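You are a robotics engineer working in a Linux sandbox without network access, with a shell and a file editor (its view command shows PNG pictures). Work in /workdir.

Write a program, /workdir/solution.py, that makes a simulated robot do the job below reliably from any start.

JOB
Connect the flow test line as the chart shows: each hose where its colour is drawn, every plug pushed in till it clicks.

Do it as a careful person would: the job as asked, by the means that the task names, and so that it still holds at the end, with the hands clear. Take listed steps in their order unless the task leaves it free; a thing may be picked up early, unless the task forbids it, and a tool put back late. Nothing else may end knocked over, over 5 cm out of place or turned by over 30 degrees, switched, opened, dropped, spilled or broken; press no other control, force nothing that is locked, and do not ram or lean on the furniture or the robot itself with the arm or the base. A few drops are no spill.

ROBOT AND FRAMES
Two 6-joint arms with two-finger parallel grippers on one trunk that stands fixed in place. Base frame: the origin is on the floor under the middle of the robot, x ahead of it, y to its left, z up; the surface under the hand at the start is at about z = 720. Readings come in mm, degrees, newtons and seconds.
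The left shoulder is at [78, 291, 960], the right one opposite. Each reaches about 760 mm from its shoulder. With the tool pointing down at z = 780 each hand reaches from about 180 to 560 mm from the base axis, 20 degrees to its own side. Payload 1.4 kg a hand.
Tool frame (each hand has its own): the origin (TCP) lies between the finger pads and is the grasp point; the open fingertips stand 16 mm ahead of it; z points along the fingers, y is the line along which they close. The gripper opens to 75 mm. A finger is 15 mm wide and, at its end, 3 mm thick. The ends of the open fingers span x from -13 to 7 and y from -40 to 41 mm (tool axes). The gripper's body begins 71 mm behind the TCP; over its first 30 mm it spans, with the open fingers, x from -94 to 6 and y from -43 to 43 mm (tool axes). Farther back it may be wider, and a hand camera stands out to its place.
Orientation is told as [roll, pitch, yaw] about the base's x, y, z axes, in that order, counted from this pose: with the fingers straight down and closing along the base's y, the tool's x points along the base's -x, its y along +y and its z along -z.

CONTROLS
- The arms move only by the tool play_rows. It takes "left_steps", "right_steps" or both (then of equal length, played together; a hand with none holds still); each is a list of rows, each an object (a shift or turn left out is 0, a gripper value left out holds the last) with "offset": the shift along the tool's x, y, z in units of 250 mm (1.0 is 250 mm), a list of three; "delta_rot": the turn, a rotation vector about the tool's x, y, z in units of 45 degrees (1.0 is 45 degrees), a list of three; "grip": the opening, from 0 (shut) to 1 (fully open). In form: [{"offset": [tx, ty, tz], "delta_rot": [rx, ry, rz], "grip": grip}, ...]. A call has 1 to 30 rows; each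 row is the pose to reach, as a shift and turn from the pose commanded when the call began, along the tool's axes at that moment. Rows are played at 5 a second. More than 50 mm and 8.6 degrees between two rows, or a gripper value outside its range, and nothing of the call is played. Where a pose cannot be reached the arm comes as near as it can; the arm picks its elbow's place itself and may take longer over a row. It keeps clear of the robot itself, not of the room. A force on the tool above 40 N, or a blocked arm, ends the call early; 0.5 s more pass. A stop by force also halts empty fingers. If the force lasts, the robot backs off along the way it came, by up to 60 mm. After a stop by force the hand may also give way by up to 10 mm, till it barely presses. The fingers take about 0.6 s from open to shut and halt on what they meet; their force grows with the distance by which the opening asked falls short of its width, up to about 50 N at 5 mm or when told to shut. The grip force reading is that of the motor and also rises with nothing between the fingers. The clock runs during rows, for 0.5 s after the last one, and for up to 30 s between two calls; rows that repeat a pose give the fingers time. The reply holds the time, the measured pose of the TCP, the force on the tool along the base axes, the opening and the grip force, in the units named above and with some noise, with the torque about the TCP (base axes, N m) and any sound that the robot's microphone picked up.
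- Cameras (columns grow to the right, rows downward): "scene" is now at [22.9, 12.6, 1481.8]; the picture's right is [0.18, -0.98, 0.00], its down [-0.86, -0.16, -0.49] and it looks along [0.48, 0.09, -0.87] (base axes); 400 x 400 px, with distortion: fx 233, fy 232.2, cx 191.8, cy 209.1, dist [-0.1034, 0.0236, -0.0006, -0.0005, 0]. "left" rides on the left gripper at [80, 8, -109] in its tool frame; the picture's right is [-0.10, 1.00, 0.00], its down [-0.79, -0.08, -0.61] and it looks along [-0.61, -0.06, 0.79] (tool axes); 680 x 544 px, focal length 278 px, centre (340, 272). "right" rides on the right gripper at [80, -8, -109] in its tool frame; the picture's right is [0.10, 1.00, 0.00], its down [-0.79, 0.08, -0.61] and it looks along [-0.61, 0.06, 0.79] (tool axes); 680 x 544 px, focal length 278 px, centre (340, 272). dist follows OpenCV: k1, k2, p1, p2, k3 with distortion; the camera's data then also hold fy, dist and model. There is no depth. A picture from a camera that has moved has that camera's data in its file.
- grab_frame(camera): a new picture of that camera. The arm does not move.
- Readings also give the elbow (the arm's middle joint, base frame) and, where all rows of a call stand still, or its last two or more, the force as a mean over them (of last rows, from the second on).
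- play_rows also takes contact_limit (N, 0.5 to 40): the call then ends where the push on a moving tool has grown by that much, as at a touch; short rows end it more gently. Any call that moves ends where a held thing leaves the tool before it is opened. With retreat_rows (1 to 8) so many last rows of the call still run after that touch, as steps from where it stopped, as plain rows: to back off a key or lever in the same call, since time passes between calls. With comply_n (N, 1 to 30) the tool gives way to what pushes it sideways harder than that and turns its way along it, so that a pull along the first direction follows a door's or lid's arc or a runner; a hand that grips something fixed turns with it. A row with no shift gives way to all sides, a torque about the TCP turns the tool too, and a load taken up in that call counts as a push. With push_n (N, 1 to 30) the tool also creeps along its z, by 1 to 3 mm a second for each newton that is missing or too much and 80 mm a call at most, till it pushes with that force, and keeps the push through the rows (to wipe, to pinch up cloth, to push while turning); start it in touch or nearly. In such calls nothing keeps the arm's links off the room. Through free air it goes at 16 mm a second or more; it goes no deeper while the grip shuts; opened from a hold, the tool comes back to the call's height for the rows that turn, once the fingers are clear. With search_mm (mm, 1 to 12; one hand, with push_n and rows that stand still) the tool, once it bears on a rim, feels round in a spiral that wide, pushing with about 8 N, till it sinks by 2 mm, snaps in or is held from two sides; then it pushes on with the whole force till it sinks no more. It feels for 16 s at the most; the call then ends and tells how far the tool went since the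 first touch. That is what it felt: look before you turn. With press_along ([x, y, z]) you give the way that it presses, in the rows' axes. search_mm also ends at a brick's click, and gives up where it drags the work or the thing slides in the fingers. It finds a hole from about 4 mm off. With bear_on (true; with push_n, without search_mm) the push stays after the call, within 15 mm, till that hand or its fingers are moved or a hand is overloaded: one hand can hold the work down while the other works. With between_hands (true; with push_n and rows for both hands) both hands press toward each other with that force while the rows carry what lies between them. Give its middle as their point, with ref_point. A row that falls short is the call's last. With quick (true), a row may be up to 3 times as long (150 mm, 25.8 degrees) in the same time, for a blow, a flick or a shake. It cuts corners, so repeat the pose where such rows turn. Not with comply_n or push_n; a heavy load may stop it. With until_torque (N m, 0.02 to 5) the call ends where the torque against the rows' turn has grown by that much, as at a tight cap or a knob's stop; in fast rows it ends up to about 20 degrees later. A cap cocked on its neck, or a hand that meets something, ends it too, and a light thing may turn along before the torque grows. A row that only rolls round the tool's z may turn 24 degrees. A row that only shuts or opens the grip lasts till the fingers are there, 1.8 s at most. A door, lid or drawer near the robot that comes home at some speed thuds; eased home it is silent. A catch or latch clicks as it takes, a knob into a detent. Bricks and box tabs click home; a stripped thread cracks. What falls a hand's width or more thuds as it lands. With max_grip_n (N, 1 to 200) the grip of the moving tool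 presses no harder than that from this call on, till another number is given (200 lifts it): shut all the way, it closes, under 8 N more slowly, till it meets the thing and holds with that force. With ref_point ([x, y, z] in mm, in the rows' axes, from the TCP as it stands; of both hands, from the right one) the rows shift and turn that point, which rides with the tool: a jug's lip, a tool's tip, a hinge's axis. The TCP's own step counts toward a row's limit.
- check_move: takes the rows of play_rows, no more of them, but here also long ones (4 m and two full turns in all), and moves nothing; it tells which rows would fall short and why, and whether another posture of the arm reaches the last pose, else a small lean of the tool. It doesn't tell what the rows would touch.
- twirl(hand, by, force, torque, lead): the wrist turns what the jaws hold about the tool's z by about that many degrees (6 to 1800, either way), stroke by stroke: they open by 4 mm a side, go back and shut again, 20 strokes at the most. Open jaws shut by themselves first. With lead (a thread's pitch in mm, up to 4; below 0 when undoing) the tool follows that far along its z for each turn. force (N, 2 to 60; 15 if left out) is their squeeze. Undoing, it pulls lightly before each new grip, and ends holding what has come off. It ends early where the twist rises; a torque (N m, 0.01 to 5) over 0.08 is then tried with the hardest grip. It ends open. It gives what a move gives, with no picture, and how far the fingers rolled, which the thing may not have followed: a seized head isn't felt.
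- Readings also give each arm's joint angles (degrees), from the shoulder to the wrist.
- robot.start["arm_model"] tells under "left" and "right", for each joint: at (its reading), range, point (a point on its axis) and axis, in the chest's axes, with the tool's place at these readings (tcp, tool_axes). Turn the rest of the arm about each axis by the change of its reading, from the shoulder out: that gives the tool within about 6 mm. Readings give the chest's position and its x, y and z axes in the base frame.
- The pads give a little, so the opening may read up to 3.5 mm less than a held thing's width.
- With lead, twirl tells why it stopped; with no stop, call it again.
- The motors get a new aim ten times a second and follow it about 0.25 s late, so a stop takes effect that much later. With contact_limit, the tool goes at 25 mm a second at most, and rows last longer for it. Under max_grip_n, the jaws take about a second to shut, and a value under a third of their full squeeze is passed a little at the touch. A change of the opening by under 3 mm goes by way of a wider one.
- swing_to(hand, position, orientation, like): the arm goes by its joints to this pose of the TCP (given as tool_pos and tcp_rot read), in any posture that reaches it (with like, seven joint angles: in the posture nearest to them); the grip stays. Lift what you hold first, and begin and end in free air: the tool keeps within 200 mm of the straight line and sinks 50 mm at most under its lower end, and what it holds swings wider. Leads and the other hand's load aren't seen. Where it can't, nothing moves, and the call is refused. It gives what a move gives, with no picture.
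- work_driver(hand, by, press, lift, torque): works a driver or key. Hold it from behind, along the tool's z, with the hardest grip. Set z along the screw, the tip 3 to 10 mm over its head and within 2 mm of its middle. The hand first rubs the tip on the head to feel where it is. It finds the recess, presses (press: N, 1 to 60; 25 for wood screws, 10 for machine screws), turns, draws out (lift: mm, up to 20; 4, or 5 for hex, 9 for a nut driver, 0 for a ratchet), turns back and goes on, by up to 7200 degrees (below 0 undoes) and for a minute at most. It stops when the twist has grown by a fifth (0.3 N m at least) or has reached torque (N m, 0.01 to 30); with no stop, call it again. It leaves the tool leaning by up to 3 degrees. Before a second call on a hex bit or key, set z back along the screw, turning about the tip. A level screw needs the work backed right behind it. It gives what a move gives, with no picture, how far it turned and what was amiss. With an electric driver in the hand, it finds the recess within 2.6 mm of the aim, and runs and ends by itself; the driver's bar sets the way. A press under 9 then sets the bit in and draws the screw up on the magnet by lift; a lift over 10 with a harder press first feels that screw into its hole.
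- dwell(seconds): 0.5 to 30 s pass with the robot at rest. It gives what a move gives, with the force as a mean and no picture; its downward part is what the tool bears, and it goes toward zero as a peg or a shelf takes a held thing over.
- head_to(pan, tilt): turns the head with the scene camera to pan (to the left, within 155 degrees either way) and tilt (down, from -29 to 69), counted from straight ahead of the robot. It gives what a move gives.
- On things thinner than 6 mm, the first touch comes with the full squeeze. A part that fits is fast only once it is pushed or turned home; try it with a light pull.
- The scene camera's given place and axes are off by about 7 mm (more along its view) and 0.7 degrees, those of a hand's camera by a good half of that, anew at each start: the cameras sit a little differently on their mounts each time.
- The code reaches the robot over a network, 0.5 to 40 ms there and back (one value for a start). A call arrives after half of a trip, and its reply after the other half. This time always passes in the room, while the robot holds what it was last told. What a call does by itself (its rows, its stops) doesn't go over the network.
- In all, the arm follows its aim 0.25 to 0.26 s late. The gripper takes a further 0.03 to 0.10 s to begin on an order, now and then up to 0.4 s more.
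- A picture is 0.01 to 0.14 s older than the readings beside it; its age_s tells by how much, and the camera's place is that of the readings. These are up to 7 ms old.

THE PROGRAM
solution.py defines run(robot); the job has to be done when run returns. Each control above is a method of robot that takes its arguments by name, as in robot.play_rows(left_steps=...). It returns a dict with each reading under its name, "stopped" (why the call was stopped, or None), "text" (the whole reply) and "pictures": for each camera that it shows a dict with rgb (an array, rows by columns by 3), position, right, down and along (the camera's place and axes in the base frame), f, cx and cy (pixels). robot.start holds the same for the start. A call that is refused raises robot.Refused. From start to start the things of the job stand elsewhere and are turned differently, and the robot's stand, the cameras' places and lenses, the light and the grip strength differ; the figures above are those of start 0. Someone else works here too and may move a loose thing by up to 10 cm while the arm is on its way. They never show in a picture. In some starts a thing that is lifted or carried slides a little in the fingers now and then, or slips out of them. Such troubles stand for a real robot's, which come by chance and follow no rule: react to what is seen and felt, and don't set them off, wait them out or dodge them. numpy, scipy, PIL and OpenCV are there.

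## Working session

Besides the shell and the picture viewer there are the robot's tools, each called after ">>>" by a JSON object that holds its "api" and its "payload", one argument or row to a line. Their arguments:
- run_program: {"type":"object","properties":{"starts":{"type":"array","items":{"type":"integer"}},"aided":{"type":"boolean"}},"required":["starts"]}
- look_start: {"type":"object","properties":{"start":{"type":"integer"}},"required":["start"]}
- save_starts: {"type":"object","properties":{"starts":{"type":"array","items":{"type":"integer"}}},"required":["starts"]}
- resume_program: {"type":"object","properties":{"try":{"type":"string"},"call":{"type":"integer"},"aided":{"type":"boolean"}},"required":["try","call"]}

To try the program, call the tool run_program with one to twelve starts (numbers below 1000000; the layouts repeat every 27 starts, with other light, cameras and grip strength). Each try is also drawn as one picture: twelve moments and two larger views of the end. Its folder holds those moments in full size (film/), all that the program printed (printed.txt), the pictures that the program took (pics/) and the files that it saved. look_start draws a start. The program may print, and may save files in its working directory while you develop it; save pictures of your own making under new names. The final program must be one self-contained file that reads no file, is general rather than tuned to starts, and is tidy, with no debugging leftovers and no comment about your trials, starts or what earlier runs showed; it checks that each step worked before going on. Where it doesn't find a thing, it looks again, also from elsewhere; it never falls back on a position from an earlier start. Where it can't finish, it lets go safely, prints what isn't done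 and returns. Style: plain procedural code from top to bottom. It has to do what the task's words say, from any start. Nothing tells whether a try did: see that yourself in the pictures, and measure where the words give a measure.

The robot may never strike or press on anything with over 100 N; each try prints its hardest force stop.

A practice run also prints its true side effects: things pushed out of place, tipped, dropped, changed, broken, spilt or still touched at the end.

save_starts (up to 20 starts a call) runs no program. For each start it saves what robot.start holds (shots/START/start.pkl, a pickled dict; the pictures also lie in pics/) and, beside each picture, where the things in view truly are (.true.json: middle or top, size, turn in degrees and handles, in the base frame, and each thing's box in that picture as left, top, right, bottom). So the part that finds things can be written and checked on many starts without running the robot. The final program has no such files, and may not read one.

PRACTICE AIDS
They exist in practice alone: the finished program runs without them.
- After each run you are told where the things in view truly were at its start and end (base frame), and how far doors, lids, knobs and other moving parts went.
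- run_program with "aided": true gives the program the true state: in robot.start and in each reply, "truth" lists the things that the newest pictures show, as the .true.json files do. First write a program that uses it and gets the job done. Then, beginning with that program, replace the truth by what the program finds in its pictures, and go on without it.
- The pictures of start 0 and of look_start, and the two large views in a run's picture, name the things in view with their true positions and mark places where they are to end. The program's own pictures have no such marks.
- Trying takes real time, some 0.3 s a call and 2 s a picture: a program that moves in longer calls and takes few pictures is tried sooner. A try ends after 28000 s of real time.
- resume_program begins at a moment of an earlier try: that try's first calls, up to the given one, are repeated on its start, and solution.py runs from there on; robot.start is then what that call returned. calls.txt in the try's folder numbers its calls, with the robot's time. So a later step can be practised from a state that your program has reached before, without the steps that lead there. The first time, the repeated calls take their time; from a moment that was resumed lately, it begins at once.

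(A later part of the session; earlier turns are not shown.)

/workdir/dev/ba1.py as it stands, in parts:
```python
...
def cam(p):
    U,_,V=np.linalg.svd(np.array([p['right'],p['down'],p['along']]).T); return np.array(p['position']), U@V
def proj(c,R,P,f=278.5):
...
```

View /workdir/pics/m.png

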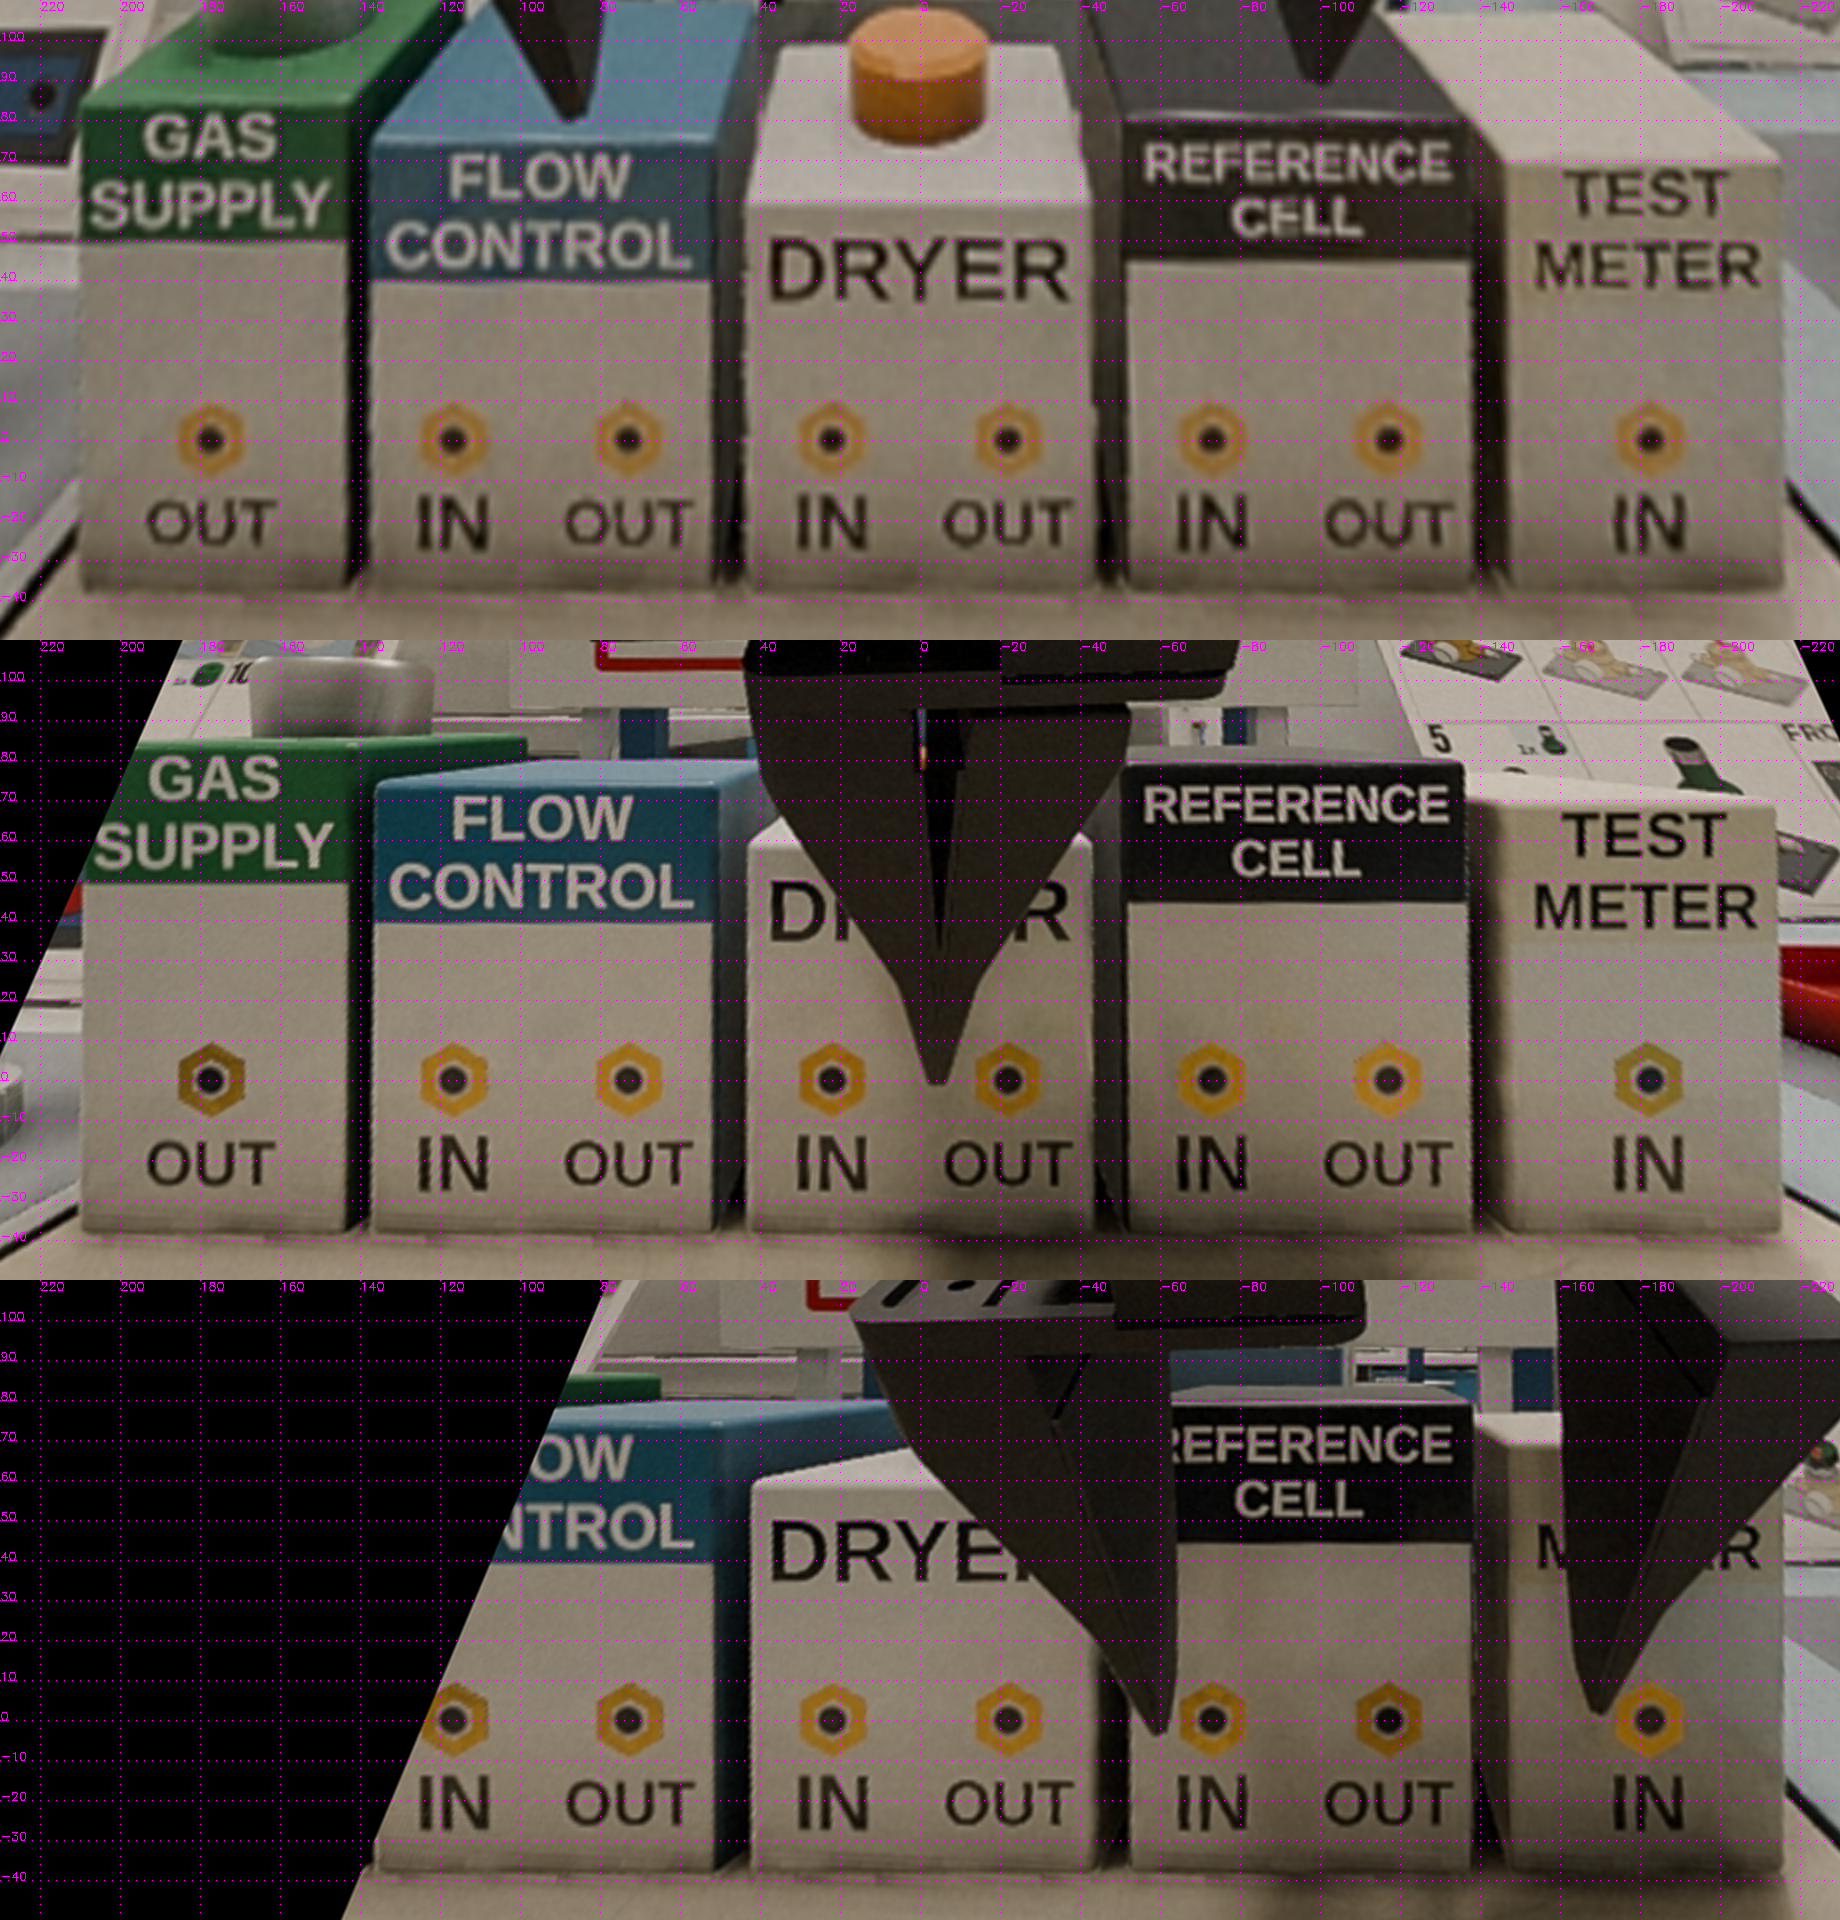

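```bash
cd /workdir; cat > dev/p1_geom.py <<'EOF'
"""Connect the flow test line: read the chart, then push each hose's two plugs home in their sockets.

The work is done in the bench frame: its origin lies in the middle of the row of sockets, x points into
the instruments, y to the left and z up (mm). The arms' readings are too coarse for the sockets, so a hand
camera finds its own place in that frame from the instruments' fronts in each picture.
"""
import cv2
import numpy as np
from scipy import ndimage
from scipy.optimize import least_squares
from scipy.spatial.transform import Rotation

# The instruments: sockets from left to right, the fronts' (left, right, top) edges, and the table top.
SOCKET_Y = np.array([177.5, 117.0, 73.0, 22.0, -22.0, -73.0, -117.0, -182.5])
FRONTS = [(211, 143, 85), (138, 52, 75), (43, -43, 60), (-52, -138, 80), (-147, -217, 70)]
TABLE_Z = -38.0
FRONT_AREA = (250.0, 110.0, 500.0, 180.0)
FRONT_SCALE = 2.0

HANDS = ("left", "right")
TOOL_DOWN = np.diag([-1.0, 1.0, -1.0])


# ---------------------------------------------------------------- geometry

def frame(axes, origin):
    pose = np.eye(4)
    pose[:3, :3], pose[:3, 3] = axes, origin
    return pose


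def turn(vector):
    return Rotation.from_rotvec(vector, degrees=True).as_matrix()


def turn_vector(axes):
    return Rotation.from_matrix(axes).as_rotvec(degrees=True)


def carry(pose, points):
    return np.asarray(points, float) @ pose[:3, :3].T + pose[:3, 3]


def nudged(pose, change):
    """The pose shifted by change[:3] and turned about its own origin by change[3:]."""
    return frame(turn(change[3:]) @ pose[:3, :3], pose[:3, 3] + change[:3])


def tool_pose(origin, lean, yaw=0.0, roll=0.0):
    """A tool pose with the fingers leaning forward from straight down."""
    return frame(turn([0, 0, yaw]) @ turn([roll, 0, 0]) @ turn([0, -lean, 0]) @ TOOL_DOWN, origin)


def project(view, points, camera=None):
    camera = view["camera"] if camera is None else camera
    local = (np.asarray(points, float) - camera[:3, 3]) @ camera[:3, :3]
    return local[..., :2] / np.maximum(local[..., 2:], 1.0) * view["f"] + view["centre"]


def sample(image, pixels, outside=0):
    pixels = np.clip(pixels, -9, 9999).astype(np.float32)
    return cv2.remap(image, pixels[..., 0], pixels[..., 1], cv2.INTER_LINEAR, borderValue=outside)


# ---------------------------------------------------------------- where the camera is

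def front_pixel(y, z):
    return (FRONT_AREA[0] - y) * FRONT_SCALE, (FRONT_AREA[1] - z) * FRONT_SCALE


def front_point(column, row):
    return np.stack([0.0 * column, FRONT_AREA[0] - column / FRONT_SCALE, FRONT_AREA[1] - row / FRONT_SCALE], -1)


def front_image(view, image, camera):
    """The instruments' fronts as seen square on."""
    columns, rows = np.meshgrid(np.arange(FRONT_AREA[2] * FRONT_SCALE), np.arange(FRONT_AREA[3] * FRONT_SCALE))
    return sample(image, project(view, front_point(columns, rows), camera))


def peak_place(score, row, column):
    """The (column, row) of a peak of a score map, to a fraction of a pixel."""
    shifts = []
    for a, b, c in (score[row, column - 1:column + 2], score[row - 1:row + 2, column]):
        shifts.append(0.5 * (a - c) / min(a - 2 * b + c, -1e-9))
    return np.array([column, row]) + shifts


def fit_camera(view, points, pixels, guess, first=None, spread=0.3, trust=(8.0, 2.0)):
    """The camera pose near the guess that puts the points at the pixels, and each point's miss."""
    def misses(change):
        return project(view, points, nudged(guess, change)) - pixels

    def errors(change):
        miss = misses(change) / spread
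        size = np.maximum(np.sum(miss ** 2, axis=1, keepdims=True), 1e-12)
        return np.concatenate([(miss * np.sqrt(np.log1p(size) / size)).ravel(), change / np.repeat(trust, 3)])

    change = np.zeros(6)
    if first is not None:
        change = np.concatenate([first[:3, 3] - guess[:3, 3], turn_vector(first[:3, :3] @ guess[:3, :3].T)])
    change = least_squares(errors, change, method="lm", max_nfev=300).x
    return nudged(guess, change), np.linalg.norm(misses(change), axis=1)


def socket_marks(view, camera):
    """Points of the fronts that look like a socket: a dark hole in a brass ring."""
    rgb = front_image(view, view["rgb"], camera)
    radius = np.hypot(*np.mgrid[-22:23, -22:23]) / FRONT_SCALE
    hole = cv2.GaussianBlur((radius > 3.5).astype(np.float32), (0, 0), 1.5)[8:-8, 8:-8]
    ring = cv2.GaussianBlur(((radius > 4.5) & (radius < 8.7)).astype(np.float32), (0, 0), 1.5)
    dark = np.pad(cv2.matchTemplate(rgb[..., 0], hole, cv2.TM_CCOEFF_NORMED), 14)
    brass = np.pad(cv2.matchTemplate(rgb[..., :2].mean(2) - rgb[..., 2], ring, cv2.TM_CCOEFF_NORMED), 22)
    peaks = np.argwhere((dark == ndimage.maximum_filter(dark, 15)) & (dark > 0.65) & (brass > 0.4))
    places = np.array([peak_place(dark, *peak) for peak in peaks[:60]]).reshape(-1, 2)
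    return front_point(places[:, 0], places[:, 1])


def find_socket_row(view, guess):
    """The camera pose from the row of empty sockets, starting from a rough guess; None if it is not seen."""
    marks = socket_marks(view, guess)
    share = (SOCKET_Y - SOCKET_Y[0]) / (SOCKET_Y[-1] - SOCKET_Y[0])
    for first in marks:
        for last in marks[marks[:, 1] < first[1] - 200]:
            apart = np.linalg.norm(first + share[:, None, None] * (last - first) - marks, axis=2)
            seen = apart.min(1) < 15
            if seen.sum() < 7:
                continue
            sockets = np.outer(SOCKET_Y[seen], [0, 1, 0])
            pixels = project(view, marks[apart.argmin(1)[seen]], guess)
            camera, _ = fit_camera(view, sockets, pixels, guess, spread=30.0, trust=(9000.0, 200.0))
            camera, misses = fit_camera(view, sockets, pixels, guess, camera, trust=(300.0, 4.0))
            if misses.max() < 0.8:
                return camera
    return None


def set_upright(view, camera):
    """Turn a camera pose about the row of sockets till the instruments' sides stand upright."""
    rows = slice(int(front_pixel(0, 33)[1]), int(front_pixel(0, -33)[1]))
    sides = [int(front_pixel(y, 0)[0]) for front in FRONTS for y in front[:2]]
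    for angles in (np.arange(-9, 9.1, 1.0), np.arange(-1.5, 1.6, 0.25)):
        sharpness = []
        for angle in angles:
            image = front_image(view, view["grey"], frame(turn([0, angle, 0]), [0, 0, 0]) @ camera)
            edges = np.diff(image[rows], axis=1).mean(0)
            sharpness.append(sum(np.sum(edges[side - 8:side + 8] ** 2) for side in sides))
        best = angles[np.argmax(sharpness)]
        near = np.abs(angles - best) <= 1.0
        curve = np.polyfit(angles[near], np.array(sharpness)[near], 2) if near.sum() > 2 else [0]
        if curve[0] < 0:
            best = np.clip(-curve[1] / (2 * curve[0]), best - 0.5, best + 0.5)
        camera = frame(turn([0, best, 0]), [0, 0, 0]) @ camera
    return camera


def learn_landmarks(view, hidden):
    """Patches of the fronts (sockets, their labels, the names) by which later pictures are placed."""
    image = front_image(view, view["grey"], view["camera"])
    covered = front_image(view, 1 - hidden.astype(np.float32), view["camera"]) < 0.99
    spots = [(y, 0, 8, 8) for y in SOCKET_Y] + [(y + dy, -21, 9, 10) for y in SOCKET_Y for dy in (-7, 7)]
    for left, right, top in FRONTS:
        spots += [(y, top - drop, 10, 8) for y in np.linspace(left - 14, right + 14, 4) for drop in (11, 27)]
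    landmarks = []
    for y, z, half_width, half_height in spots:
        column, row = (int(v) for v in front_pixel(y, z))
        across, up = int(half_width * FRONT_SCALE), int(half_height * FRONT_SCALE)
        box = np.s_[row - up:row + up + 1, column - across:column + across + 1]
        if not covered[box].any() and image[box].std() > 0.12 * image[box].mean():
            landmarks.append((column, row, cv2.GaussianBlur(image, (0, 0), 1.0)[box]))
    return landmarks


def match_landmarks(view, landmarks, camera, reach, least):
    """The landmarks found within reach (mm) of where this camera pose puts them: points and pixels."""
    margin = int(reach * FRONT_SCALE)
    image = np.pad(cv2.GaussianBlur(front_image(view, view["grey"], camera), (0, 0), 0.7), margin)
    known, found = [], []
    for column, row, patch in landmarks:
        up, across = patch.shape[0] // 2, patch.shape[1] // 2
        window = image[row - up:row + up + 2 * margin + 1, column - across:column + across + 2 * margin + 1]
        score = cv2.matchTemplate(window, patch, cv2.TM_CCOEFF_NORMED)
        peak = np.unravel_index(np.argmax(score), score.shape)
        if least < score[peak] < 1.0 and 0 < min(peak) and max(peak) < 2 * margin:
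            known.append((column, row))
            found.append(peak_place(score, *peak) - margin + (column, row))
    known, found = np.array(known, float).reshape(-1, 2), np.array(found).reshape(-1, 2)
    return front_point(*known.T), front_point(*found.T)


def place_camera(view, landmarks, guess):
    """The camera pose from the landmarks, or None where too few of them agree."""
    points, found = match_landmarks(view, landmarks, guess, 26, 0.7)
    if len(points) < 5:
        return None
    shifts = found - points
    slack = 2.0 + 0.06 * np.linalg.norm(points[:, None] - points, axis=2)
    alike = np.linalg.norm(shifts[:, None] - shifts, axis=2) < slack
    agreed = alike[np.argmax(alike.sum(1))]
    camera = None
    for spread in (8.0, 1.0):
        camera, _ = fit_camera(view, points[agreed], project(view, found[agreed], guess), guess, camera, spread,
                               (8.0 * spread, 2.0 * spread))
    for reach in (6, 2):
        points, found = match_landmarks(view, landmarks, camera, reach, 0.85)
        if len(points) < 5:
            return None
        camera, misses = fit_camera(view, points, project(view, found, camera), guess, camera)
    view["dbg"] = (len(points), int((misses < 0.6).sum()), round(float(np.median(misses)), 2))
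    return camera if np.sum(misses < 0.6) >= 5 else None


def make_view(picture):
    rgb = picture["rgb"].astype(np.float32)
    left, _, right = np.linalg.svd(np.column_stack([picture["right"], picture["down"], picture["along"]]))
    return {"rgb": rgb, "grey": rgb.mean(2), "f": picture["f"],
            "centre": np.array([picture["cx"], picture["cy"]]) - 0.5,
            "read": frame(left @ right, picture["position"])}
EOF
cat > dev/t1.py <<'EOF'
import pickle,time
exec(open('/workdir/dev/p1_geom.py').read())
np.set_printoptions(precision=2,suppress=True,linewidth=150)
L=pickle.load(open('/workdir/runs/004_start0/log.pkl','rb'))
V=[make_view(r['pictures'][c]) for c in ('left','right') for t,r in L if c in r.get('pictures',{})]
B=frame(np.eye(3),[-490,-70,-758])
for i in (1,3,6):
    t=time.time(); c=find_socket_row(V[i],B@V[i]['read']); c=set_upright(V[i],c); print(i,time.time()-t,V[i]['read'][:3,3]-c[:3,3],turn_vector(c[:3,:3]@V[i]['read'][:3,:3].T))
    V[i]['camera']=c
hid=np.zeros((544,680),np.uint8); cv2.fillPoly(hid,[np.array([[330,235],[355,235],[440,380],[530,420],[530,544],[190,544],[190,400],[250,380]])],1)
lm=learn_landmarks(V[6],hid); print(len(lm))
B=frame(np.eye(3),[-515,-78,-758])
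for i,v in enumerate(V):
    t=time.time(); c=place_camera(v,lm,B@v['read'])
    if c is None: print(i,None); continue
    print(i,round(time.time()-t,2),v['dbg'],v['read'][:3,3]-c[:3,3],turn_vector(c[:3,:3]@v['read'][:3,:3].T),carry(v['read'],[0,0,135])-carry(c,[0,0,135]))
    v['camera']=c
truth=[t for t in L[0][1]['truth'] if 'plug' in t['name']]
out=[]
for i in (0,1,3,6,10,12):
    if 'camera' not in V[i]: continue
    y,x=np.meshgrid(250-np.arange(1500)/3,-50-np.arange(300)/3)
    im=sample(V[i]['rgb'],project(V[i],np.stack([x,y,0*x+TABLE_Z+7.5],-1))).astype(np.uint8)
    for t in truth:
        p=carry(B,t['centre']); cv2.circle(im,(int((250-p[1])*3),int((-50-p[0])*3)),3,(255,0,255),-1)
    out.append(im)
cv2.imwrite('pics/m.png',np.vstack(out)[...,::-1])
EOF
python3 dev/t1.py
```

```text
1 0.5792136192321777 [519.19  84.81 759.87] [-2.54 -1.03  2.29]
3 0.5273356437683105 [520.09  86.01 763.37] [-2.17 -1.65  2.44]
6 0.527672290802002 [520.91  86.25 764.03] [-1.93 -1.6   2.17]
52
0 0.12 (34, 34, 0.12) [521.71  83.2  765.79] [-0.54 -2.07  2.57] [517.54  80.42 762.67]
1 0.1 (50, 50, 0.11) [521.22  84.47 763.63] [-2.59 -1.62  2.23] [519.55  81.82 759.77]
2 0.1 (37, 37, 0.09) [522.2   85.13 764.17] [-1.56 -1.81  2.3 ] [519.39  82.94 760.54]
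3 0.1 (41, 40, 0.05) [519.97  85.71 763.4 ] [-2.19 -1.63  2.39] [518.26  82.38 759.56]
4 0.1 (41, 41, 0.03) [521.51  86.98 763.39] [-1.99 -1.69  2.19] [519.8   83.88 759.42]
5 0.1 (51, 50, 0.02) [521.34  86.85 763.72] [-1.98 -1.67  2.13] [519.66  83.87 759.82]
6 0.1 (52, 52, 0.01) [520.91  86.26 764.01] [-1.93 -1.59  2.18] [519.27  83.17 760.29]
7 0.1 (33, 33, 0.11) [519.17  85.46 763.46] [-1.49 -1.67  2.45] [517.48  81.43 759.69]
8 0.1 (27, 27, 0.13) [521.78  86.55 764.39] [-2.26 -1.51  2.4 ] [520.21  83.2  760.8 ]
9 0.1 (20, 20, 0.11) [518.25  85.67 763.55] [-1.05 -1.78  2.48] [516.12  81.53 759.68]
10 0.1 (16, 16, 0.11) [517.78  84.42 762.95] [-1.15 -1.77  2.56] [515.61  80.24 759.08]
11 0.11 (25, 25, 0.13) [512.72  76.09 759.3 ] [-5.63 -1.27  0.35] [510.42  85.87 757.8 ]
12 None
```

View /workdir/pics/m.png

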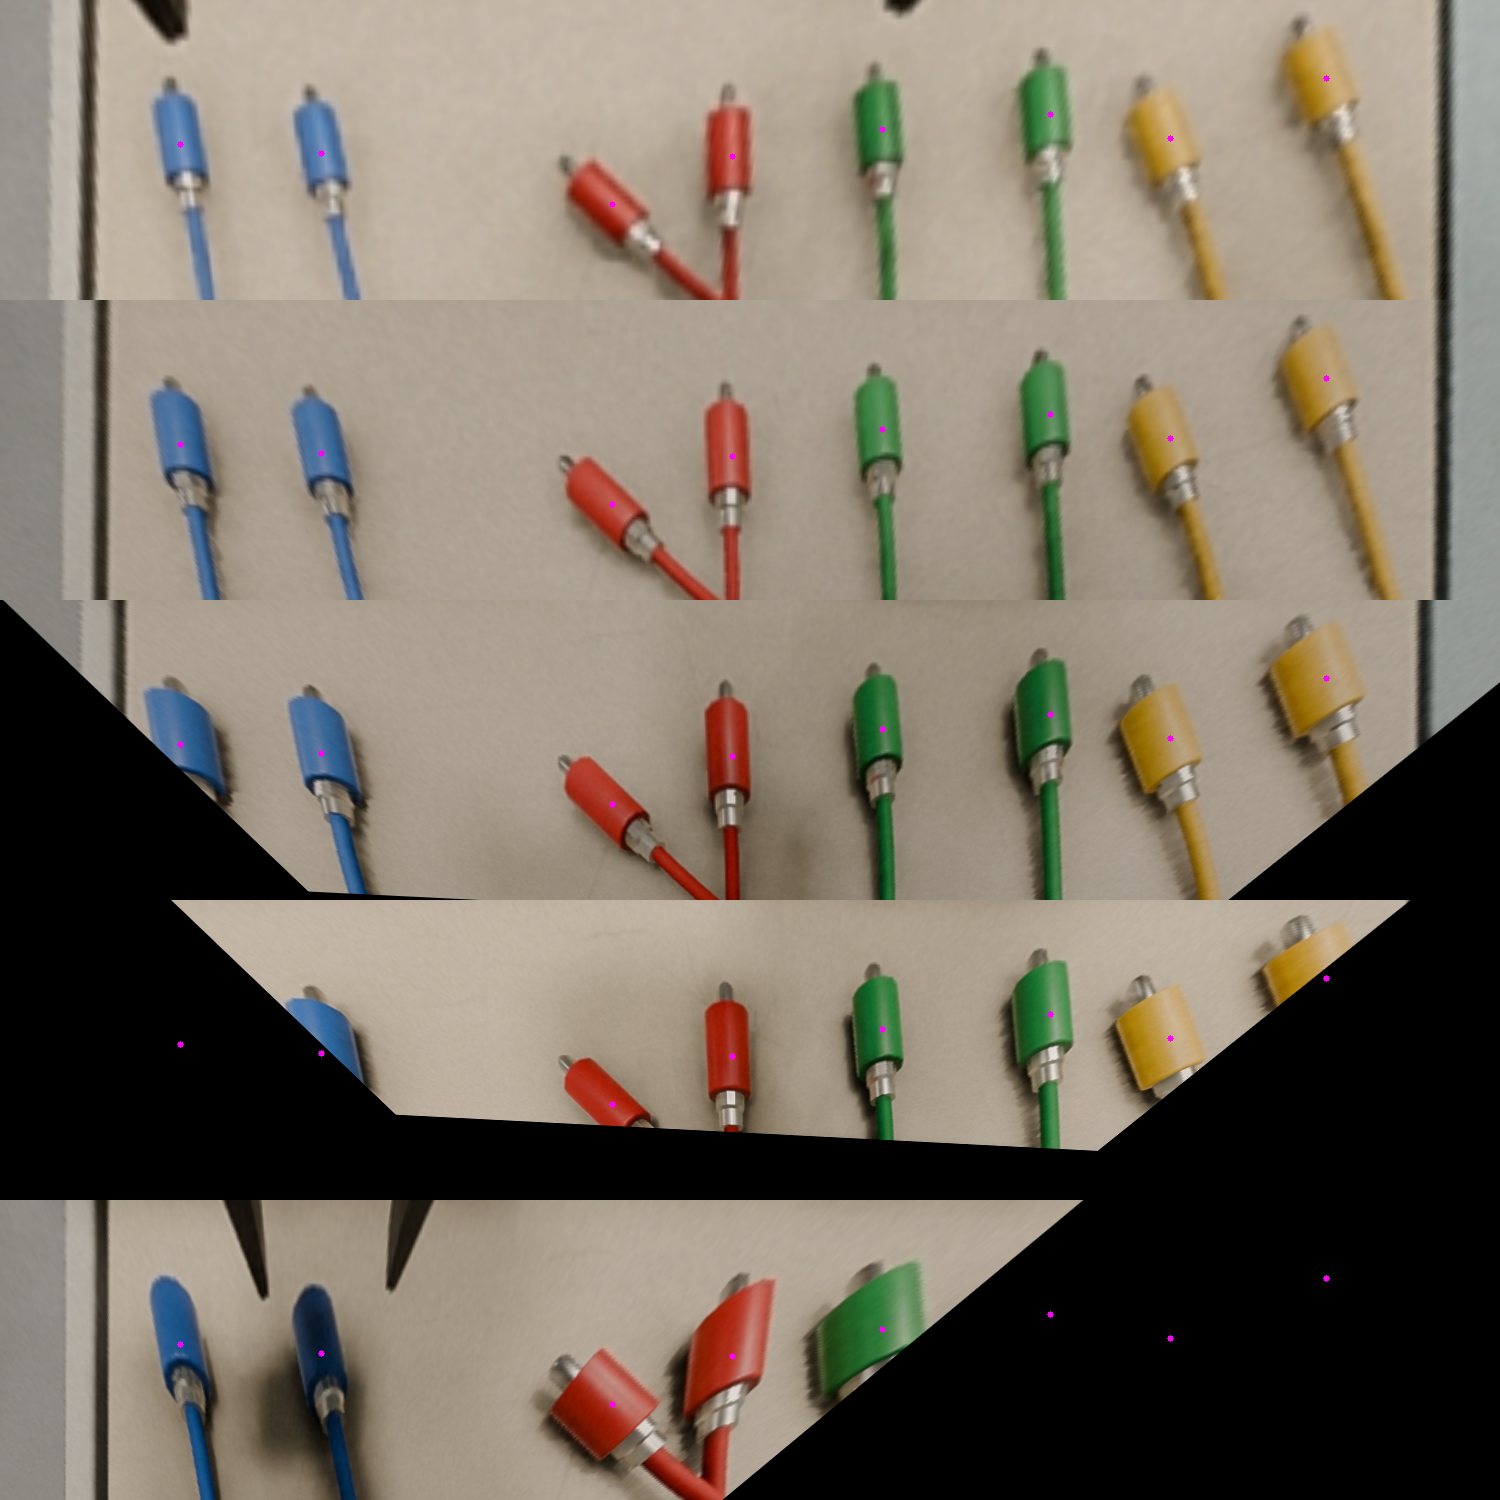

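```bash
cd /workdir; cat > dev/e2.py <<'EOF'

import pickle
LOG=[]; CMD={}
def rpy(T): return Rotation.from_matrix(T[:3,:3]@TOOL_DOWN).as_euler('xyz',degrees=True)
def readpose(r,h): return frame(Rotation.from_euler('xyz',r[h+'_tcp_rot'],degrees=True).as_matrix()@TOOL_DOWN,r[h+'_tool_pos'])
def show(tag,h,r):
    LOG.append((tag,h,CMD[h].copy(),r)); T=readpose(r,h)
    print(tag,r['clock'],'cmd',CMD[h][:3,3].round(1),'err',(T[:3,3]-CMD[h][:3,3]).round(1),turn_vector(T[:3,:3]@CMD[h][:3,:3].T).round(1),'F',r[h+'_force'],r[h+'_joint angles'],r['stopped'])
def swing(robot,h,T):
    r=robot.swing_to(hand=h,position=T[:3,3].tolist(),orientation=rpy(T).tolist()); CMD[h]=T; show('swing',h,r)
def move(robot,h,T,grip=None,step=30,**kw):
    D=np.linalg.inv(CMD[h])@T; d=D[:3,3]; w=turn_vector(D[:3,:3])
    n=int(max(1,np.ceil(np.linalg.norm(d)/step),np.ceil(np.linalg.norm(w)/6)))
    rows=[dict(offset=list(d*(i+1)/n/250),delta_rot=list(w*(i+1)/n/45)) for i in range(n)]
    if grip is not None:
        for r in rows: r['grip']=grip
    r=robot.play_rows(**{h+'_steps':rows},**kw); CMD[h]=T; show('move ',h,r); return r
def pic(robot,c):
    r=robot.grab_frame(camera=c); LOG.append(('pic',c,None,r))
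def run(robot):
    np.set_printoptions(suppress=True)
    LOG.append(('start',None,None,robot.start))
    swing(robot,'right',tool_pose([330,-250,950],25))
    h='left'
    p=np.array([470,100,790.])
    swing(robot,h,tool_pose([400,100,900],25))
    for t in (0.5,1,2,4): show('dwell',h,robot.dwell(seconds=t))
    move(robot,h,tool_pose(p,25),0.2)
    for t in (0.5,1,2,4,8): show('dwell',h,robot.dwell(seconds=t))
    for d in ([10,0,0],[-10,0,0],[0,10,0],[0,-10,0],[0,0,10],[0,0,-10]):
        p=p+d; move(robot,h,tool_pose(p,25),step=5)
        for t in (1,3): show('dwell',h,robot.dwell(seconds=t))
        pic(robot,h)
    for d in ([1,0,0],[0,1,0],[0,-1,0],[0,0,1],[0,0,-1]):
        for k in range(4):
            p=p+d; move(robot,h,tool_pose(p,25))
        show('dwell',h,robot.dwell(seconds=1))
        pic(robot,h)
    move(robot,h,tool_pose([420,60,800],0),0.2)
    move(robot,'right',tool_pose([420,-120,900],50,80),0)
    move(robot,'right',tool_pose([420,0,860],50,85),0)
    show('dwell',h,robot.dwell(seconds=1))
    pic(robot,'right')
    move(robot,h,tool_pose([420,60,800],0),1); show('dwell',h,robot.dwell(seconds=1))
    pic(robot,'right')
    pickle.dump(LOG,open('log.pkl','wb'))
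EOF
cat dev/p1_geom.py dev/e2.py > solution.py
```

```text
(no output)
```

>>> {"api": "run_program", "payload": {
  "starts": [0],
  "aided": true
}}

```text
start 0: the program ran to its end; ended at 101 s after 74 calls; force stops 0; side effects: none; picture: runs/005_start0/film.png
truly, at the start (base frame, mm): red hose middle [320.0, 66.0, 727.0]; red hose plug middle [397.0, 124.0, 727.0], turned 136.0 degrees; red hose plug middle [413.0, 84.0, 729.0], turned 91.0 degrees; yellow hose middle [335.0, -124.0, 724.0]; yellow hose plug middle [419.0, -62.0, 727.0], turned -69.0 degrees; yellow hose plug middle [439.0, -114.0, 727.0], turned -69.0 degrees; blue hose middle [317.0, 229.0, 724.0]; blue hose plug middle [417.0, 268.0, 727.0], turned -80.0 degrees; blue hose plug middle [414.0, 221.0, 727.0], turned -78.0 degrees; green hose middle [324.0, -3.0, 724.0]; green hose plug middle [422.0, 34.0, 727.0], turned -85.0 degrees; green hose plug middle [427.0, -22.0, 727.0], turned -85.0 degrees; valve knob middle [345.0, 365.0, 730.0], turned -90.0 degrees; rotameter head middle [435.0, 390.0, 737.0], turned -90.0 degrees; guard sleeve middle [545.0, 380.0, 785.0], turned -90.0 degrees; poppet middle [525.0, -285.0, 731.0], turned -90.0 degrees
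truly, at the end (base frame, mm): red hose middle [320.0, 66.0, 727.0]; red hose plug middle [397.0, 124.0, 727.0], turned 136.0 degrees; red hose plug middle [413.0, 84.0, 729.0], turned 91.0 degrees; yellow hose middle [335.0, -124.0, 724.0]; yellow hose plug middle [419.0, -62.0, 727.0], turned -69.0 degrees; yellow hose plug middle [439.0, -114.0, 727.0], turned -69.0 degrees; blue hose middle [317.0, 229.0, 724.0]; blue hose plug middle [417.0, 268.0, 727.0], turned -80.0 degrees; blue hose plug middle [414.0, 221.0, 727.0], turned -78.0 degrees; green hose middle [324.0, -3.0, 724.0]; green hose plug middle [422.0, 34.0, 727.0], turned -85.0 degrees; green hose plug middle [427.0, -22.0, 727.0], turned -85.0 degrees; valve knob middle [345.0, 365.0, 730.0], turned -90.0 degrees; guard sleeve middle [545.0, 380.0, 785.0], turned -90.0 degrees; scrap tray middle [620.0, -320.0, 732.0], turned -90.0 degrees
0. 0. 0.] F [-4.7, 1.5, 0.8] [27.5, 39.6, 0.0, 96.2, 21.7, 101.2, 25.2] None
move  79.8 cmd [474. 100. 790.] err [-1.6  1.3  2. ] [0. 0. 0.] F [-3.1, 2.1, 0.5] [27.5, 39.6, 0.0, 96.2, 21.7, 101.2, 25.2] None
dwell 81.3 cmd [474. 100. 790.] err [-1.5  1.3  2.1] [0. 0. 0.] F [-4.4, 2.7, 0.5] [27.5, 39.6, 0.0, 96.2, 21.7, 101.2, 25.2] None
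move  82.1 cmd [474. 100. 791.] err [-1.2  0.9  1.5] [-0.1 -0.1 -0. ] F [-2.1, 1.4, -0.2] [27.5, 39.6, 0.0, 96.1, 21.7, 101.2, 25.2] None
move  82.8 cmd [474. 100. 792.] err [-1.2  1.2  0.5] [0. 0. 0.] F [-2.5, 2.1, -0.1] [27.5, 39.6, 0.0, 96.1, 21.8, 101.2, 25.2] None
move  83.5 cmd [474. 100. 793.] err [-1.1  1.1 -0.5] [0. 0. 0.] F [-4.6, 1.1, 0.0] [27.5, 39.6, 0.0, 96.1, 21.8, 101.2, 25.2] None
move  84.2 cmd [474. 100. 794.] err [-1.6  1.1 -1.6] [ 0.   0.1 -0.1] F [-6.4, 3.6, 0.6] [27.5, 39.6, 0.0, 96.0, 21.9, 101.2, 25.2] None
dwell 85.8 cmd [474. 100. 794.] err [-1.4  1.1 -1.6] [-0.  -0.  -0.1] F [-1.3, 2.1, -0.3] [27.5, 39.6, 0.0, 96.0, 21.9, 101.2, 25.2] None
move  86.5 cmd [474. 100. 793.] err [-1.3  1.2 -0.6] [0. 0. 0.] F [-3.6, 1.2, 0.4] [27.5, 39.6, 0.0, 96.0, 21.9, 101.2, 25.2] None
move  87.2 cmd [474. 100. 792.] err [-1.2  1.4  0.2] [0.  0.1 0. ] F [-2.2, 1.8, 0.4] [27.4, 39.6, 0.0, 96.0, 21.9, 101.2, 25.2] None
move  88.0 cmd [474. 100. 791.] err [-1.3  1.   1.4] [-0.  -0.  -0.1] F [-3.2, 1.3, 0.8] [27.5, 39.6, 0.0, 96.0, 21.9, 101.2, 25.2] None
move  88.7 cmd [474. 100. 790.] err [-1.4  0.8  2.2] [-0.  -0.  -0.1] F [-5.9, 4.2, 0.5] [27.5, 39.7, 0.0, 96.0, 21.9, 101.2, 25.2] None
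dwell 90.2 cmd [474. 100. 790.] err [-1.2  1.   2.4] [-0.  -0.  -0.1] F [-3.0, 2.5, 0.3] [27.5, 39.6, 0.0, 96.0, 21.9, 101.2, 25.2] None
move  91.8 cmd [420.  60. 800.] err [1.3 0.9 4. ] [-0.  -0.7 -0.1] F [-8.7, 6.5, 0.4] [30.7, 52.0, 0.0, 69.6, 57.8, 90.4, 30.6] None
move  95.1 cmd [ 420. -120.  900.] err [ 0.5 -2.7  1.7] [-0.2 -0.5 -0.8] F [-8.2, -0.2, -1.2] [13.3, 15.1, 0.0, 113.5, 25.2, 45.9, -55.4] None
move  96.6 cmd [420.   0. 860.] err [-4.  -4.2  1.3] [0.2 0.4 0.1] F [-5.0, -3.6, 0.9] [29.4, 27.8, 0.0, 107.1, 11.3, 50.4, -43.0] None
dwell 98.2 cmd [420.  60. 800.] err [1.6 0.6 4.2] [-0.  -0.7 -0.1] F [-4.0, 3.2, 0.6] [30.7, 52.0, 0.0, 69.5, 57.8, 90.4, 30.6] None
move  99.3 cmd [420.  60. 800.] err [-0.1  7.3  3.5] [1.  0.2 0.1] F [-2.3, 2.5, 0.6] [30.2, 52.4, 0.0, 69.2, 59.1, 90.7, 30.3] None
dwell 100.8 cmd [420.  60. 800.] err [0.  7.3 3.5] [1.  0.2 0.1] F [-0.6, 2.4, 0.5] [30.2, 52.4, 0.0, 69.2, 59.1, 90.7, 30.3] None
```

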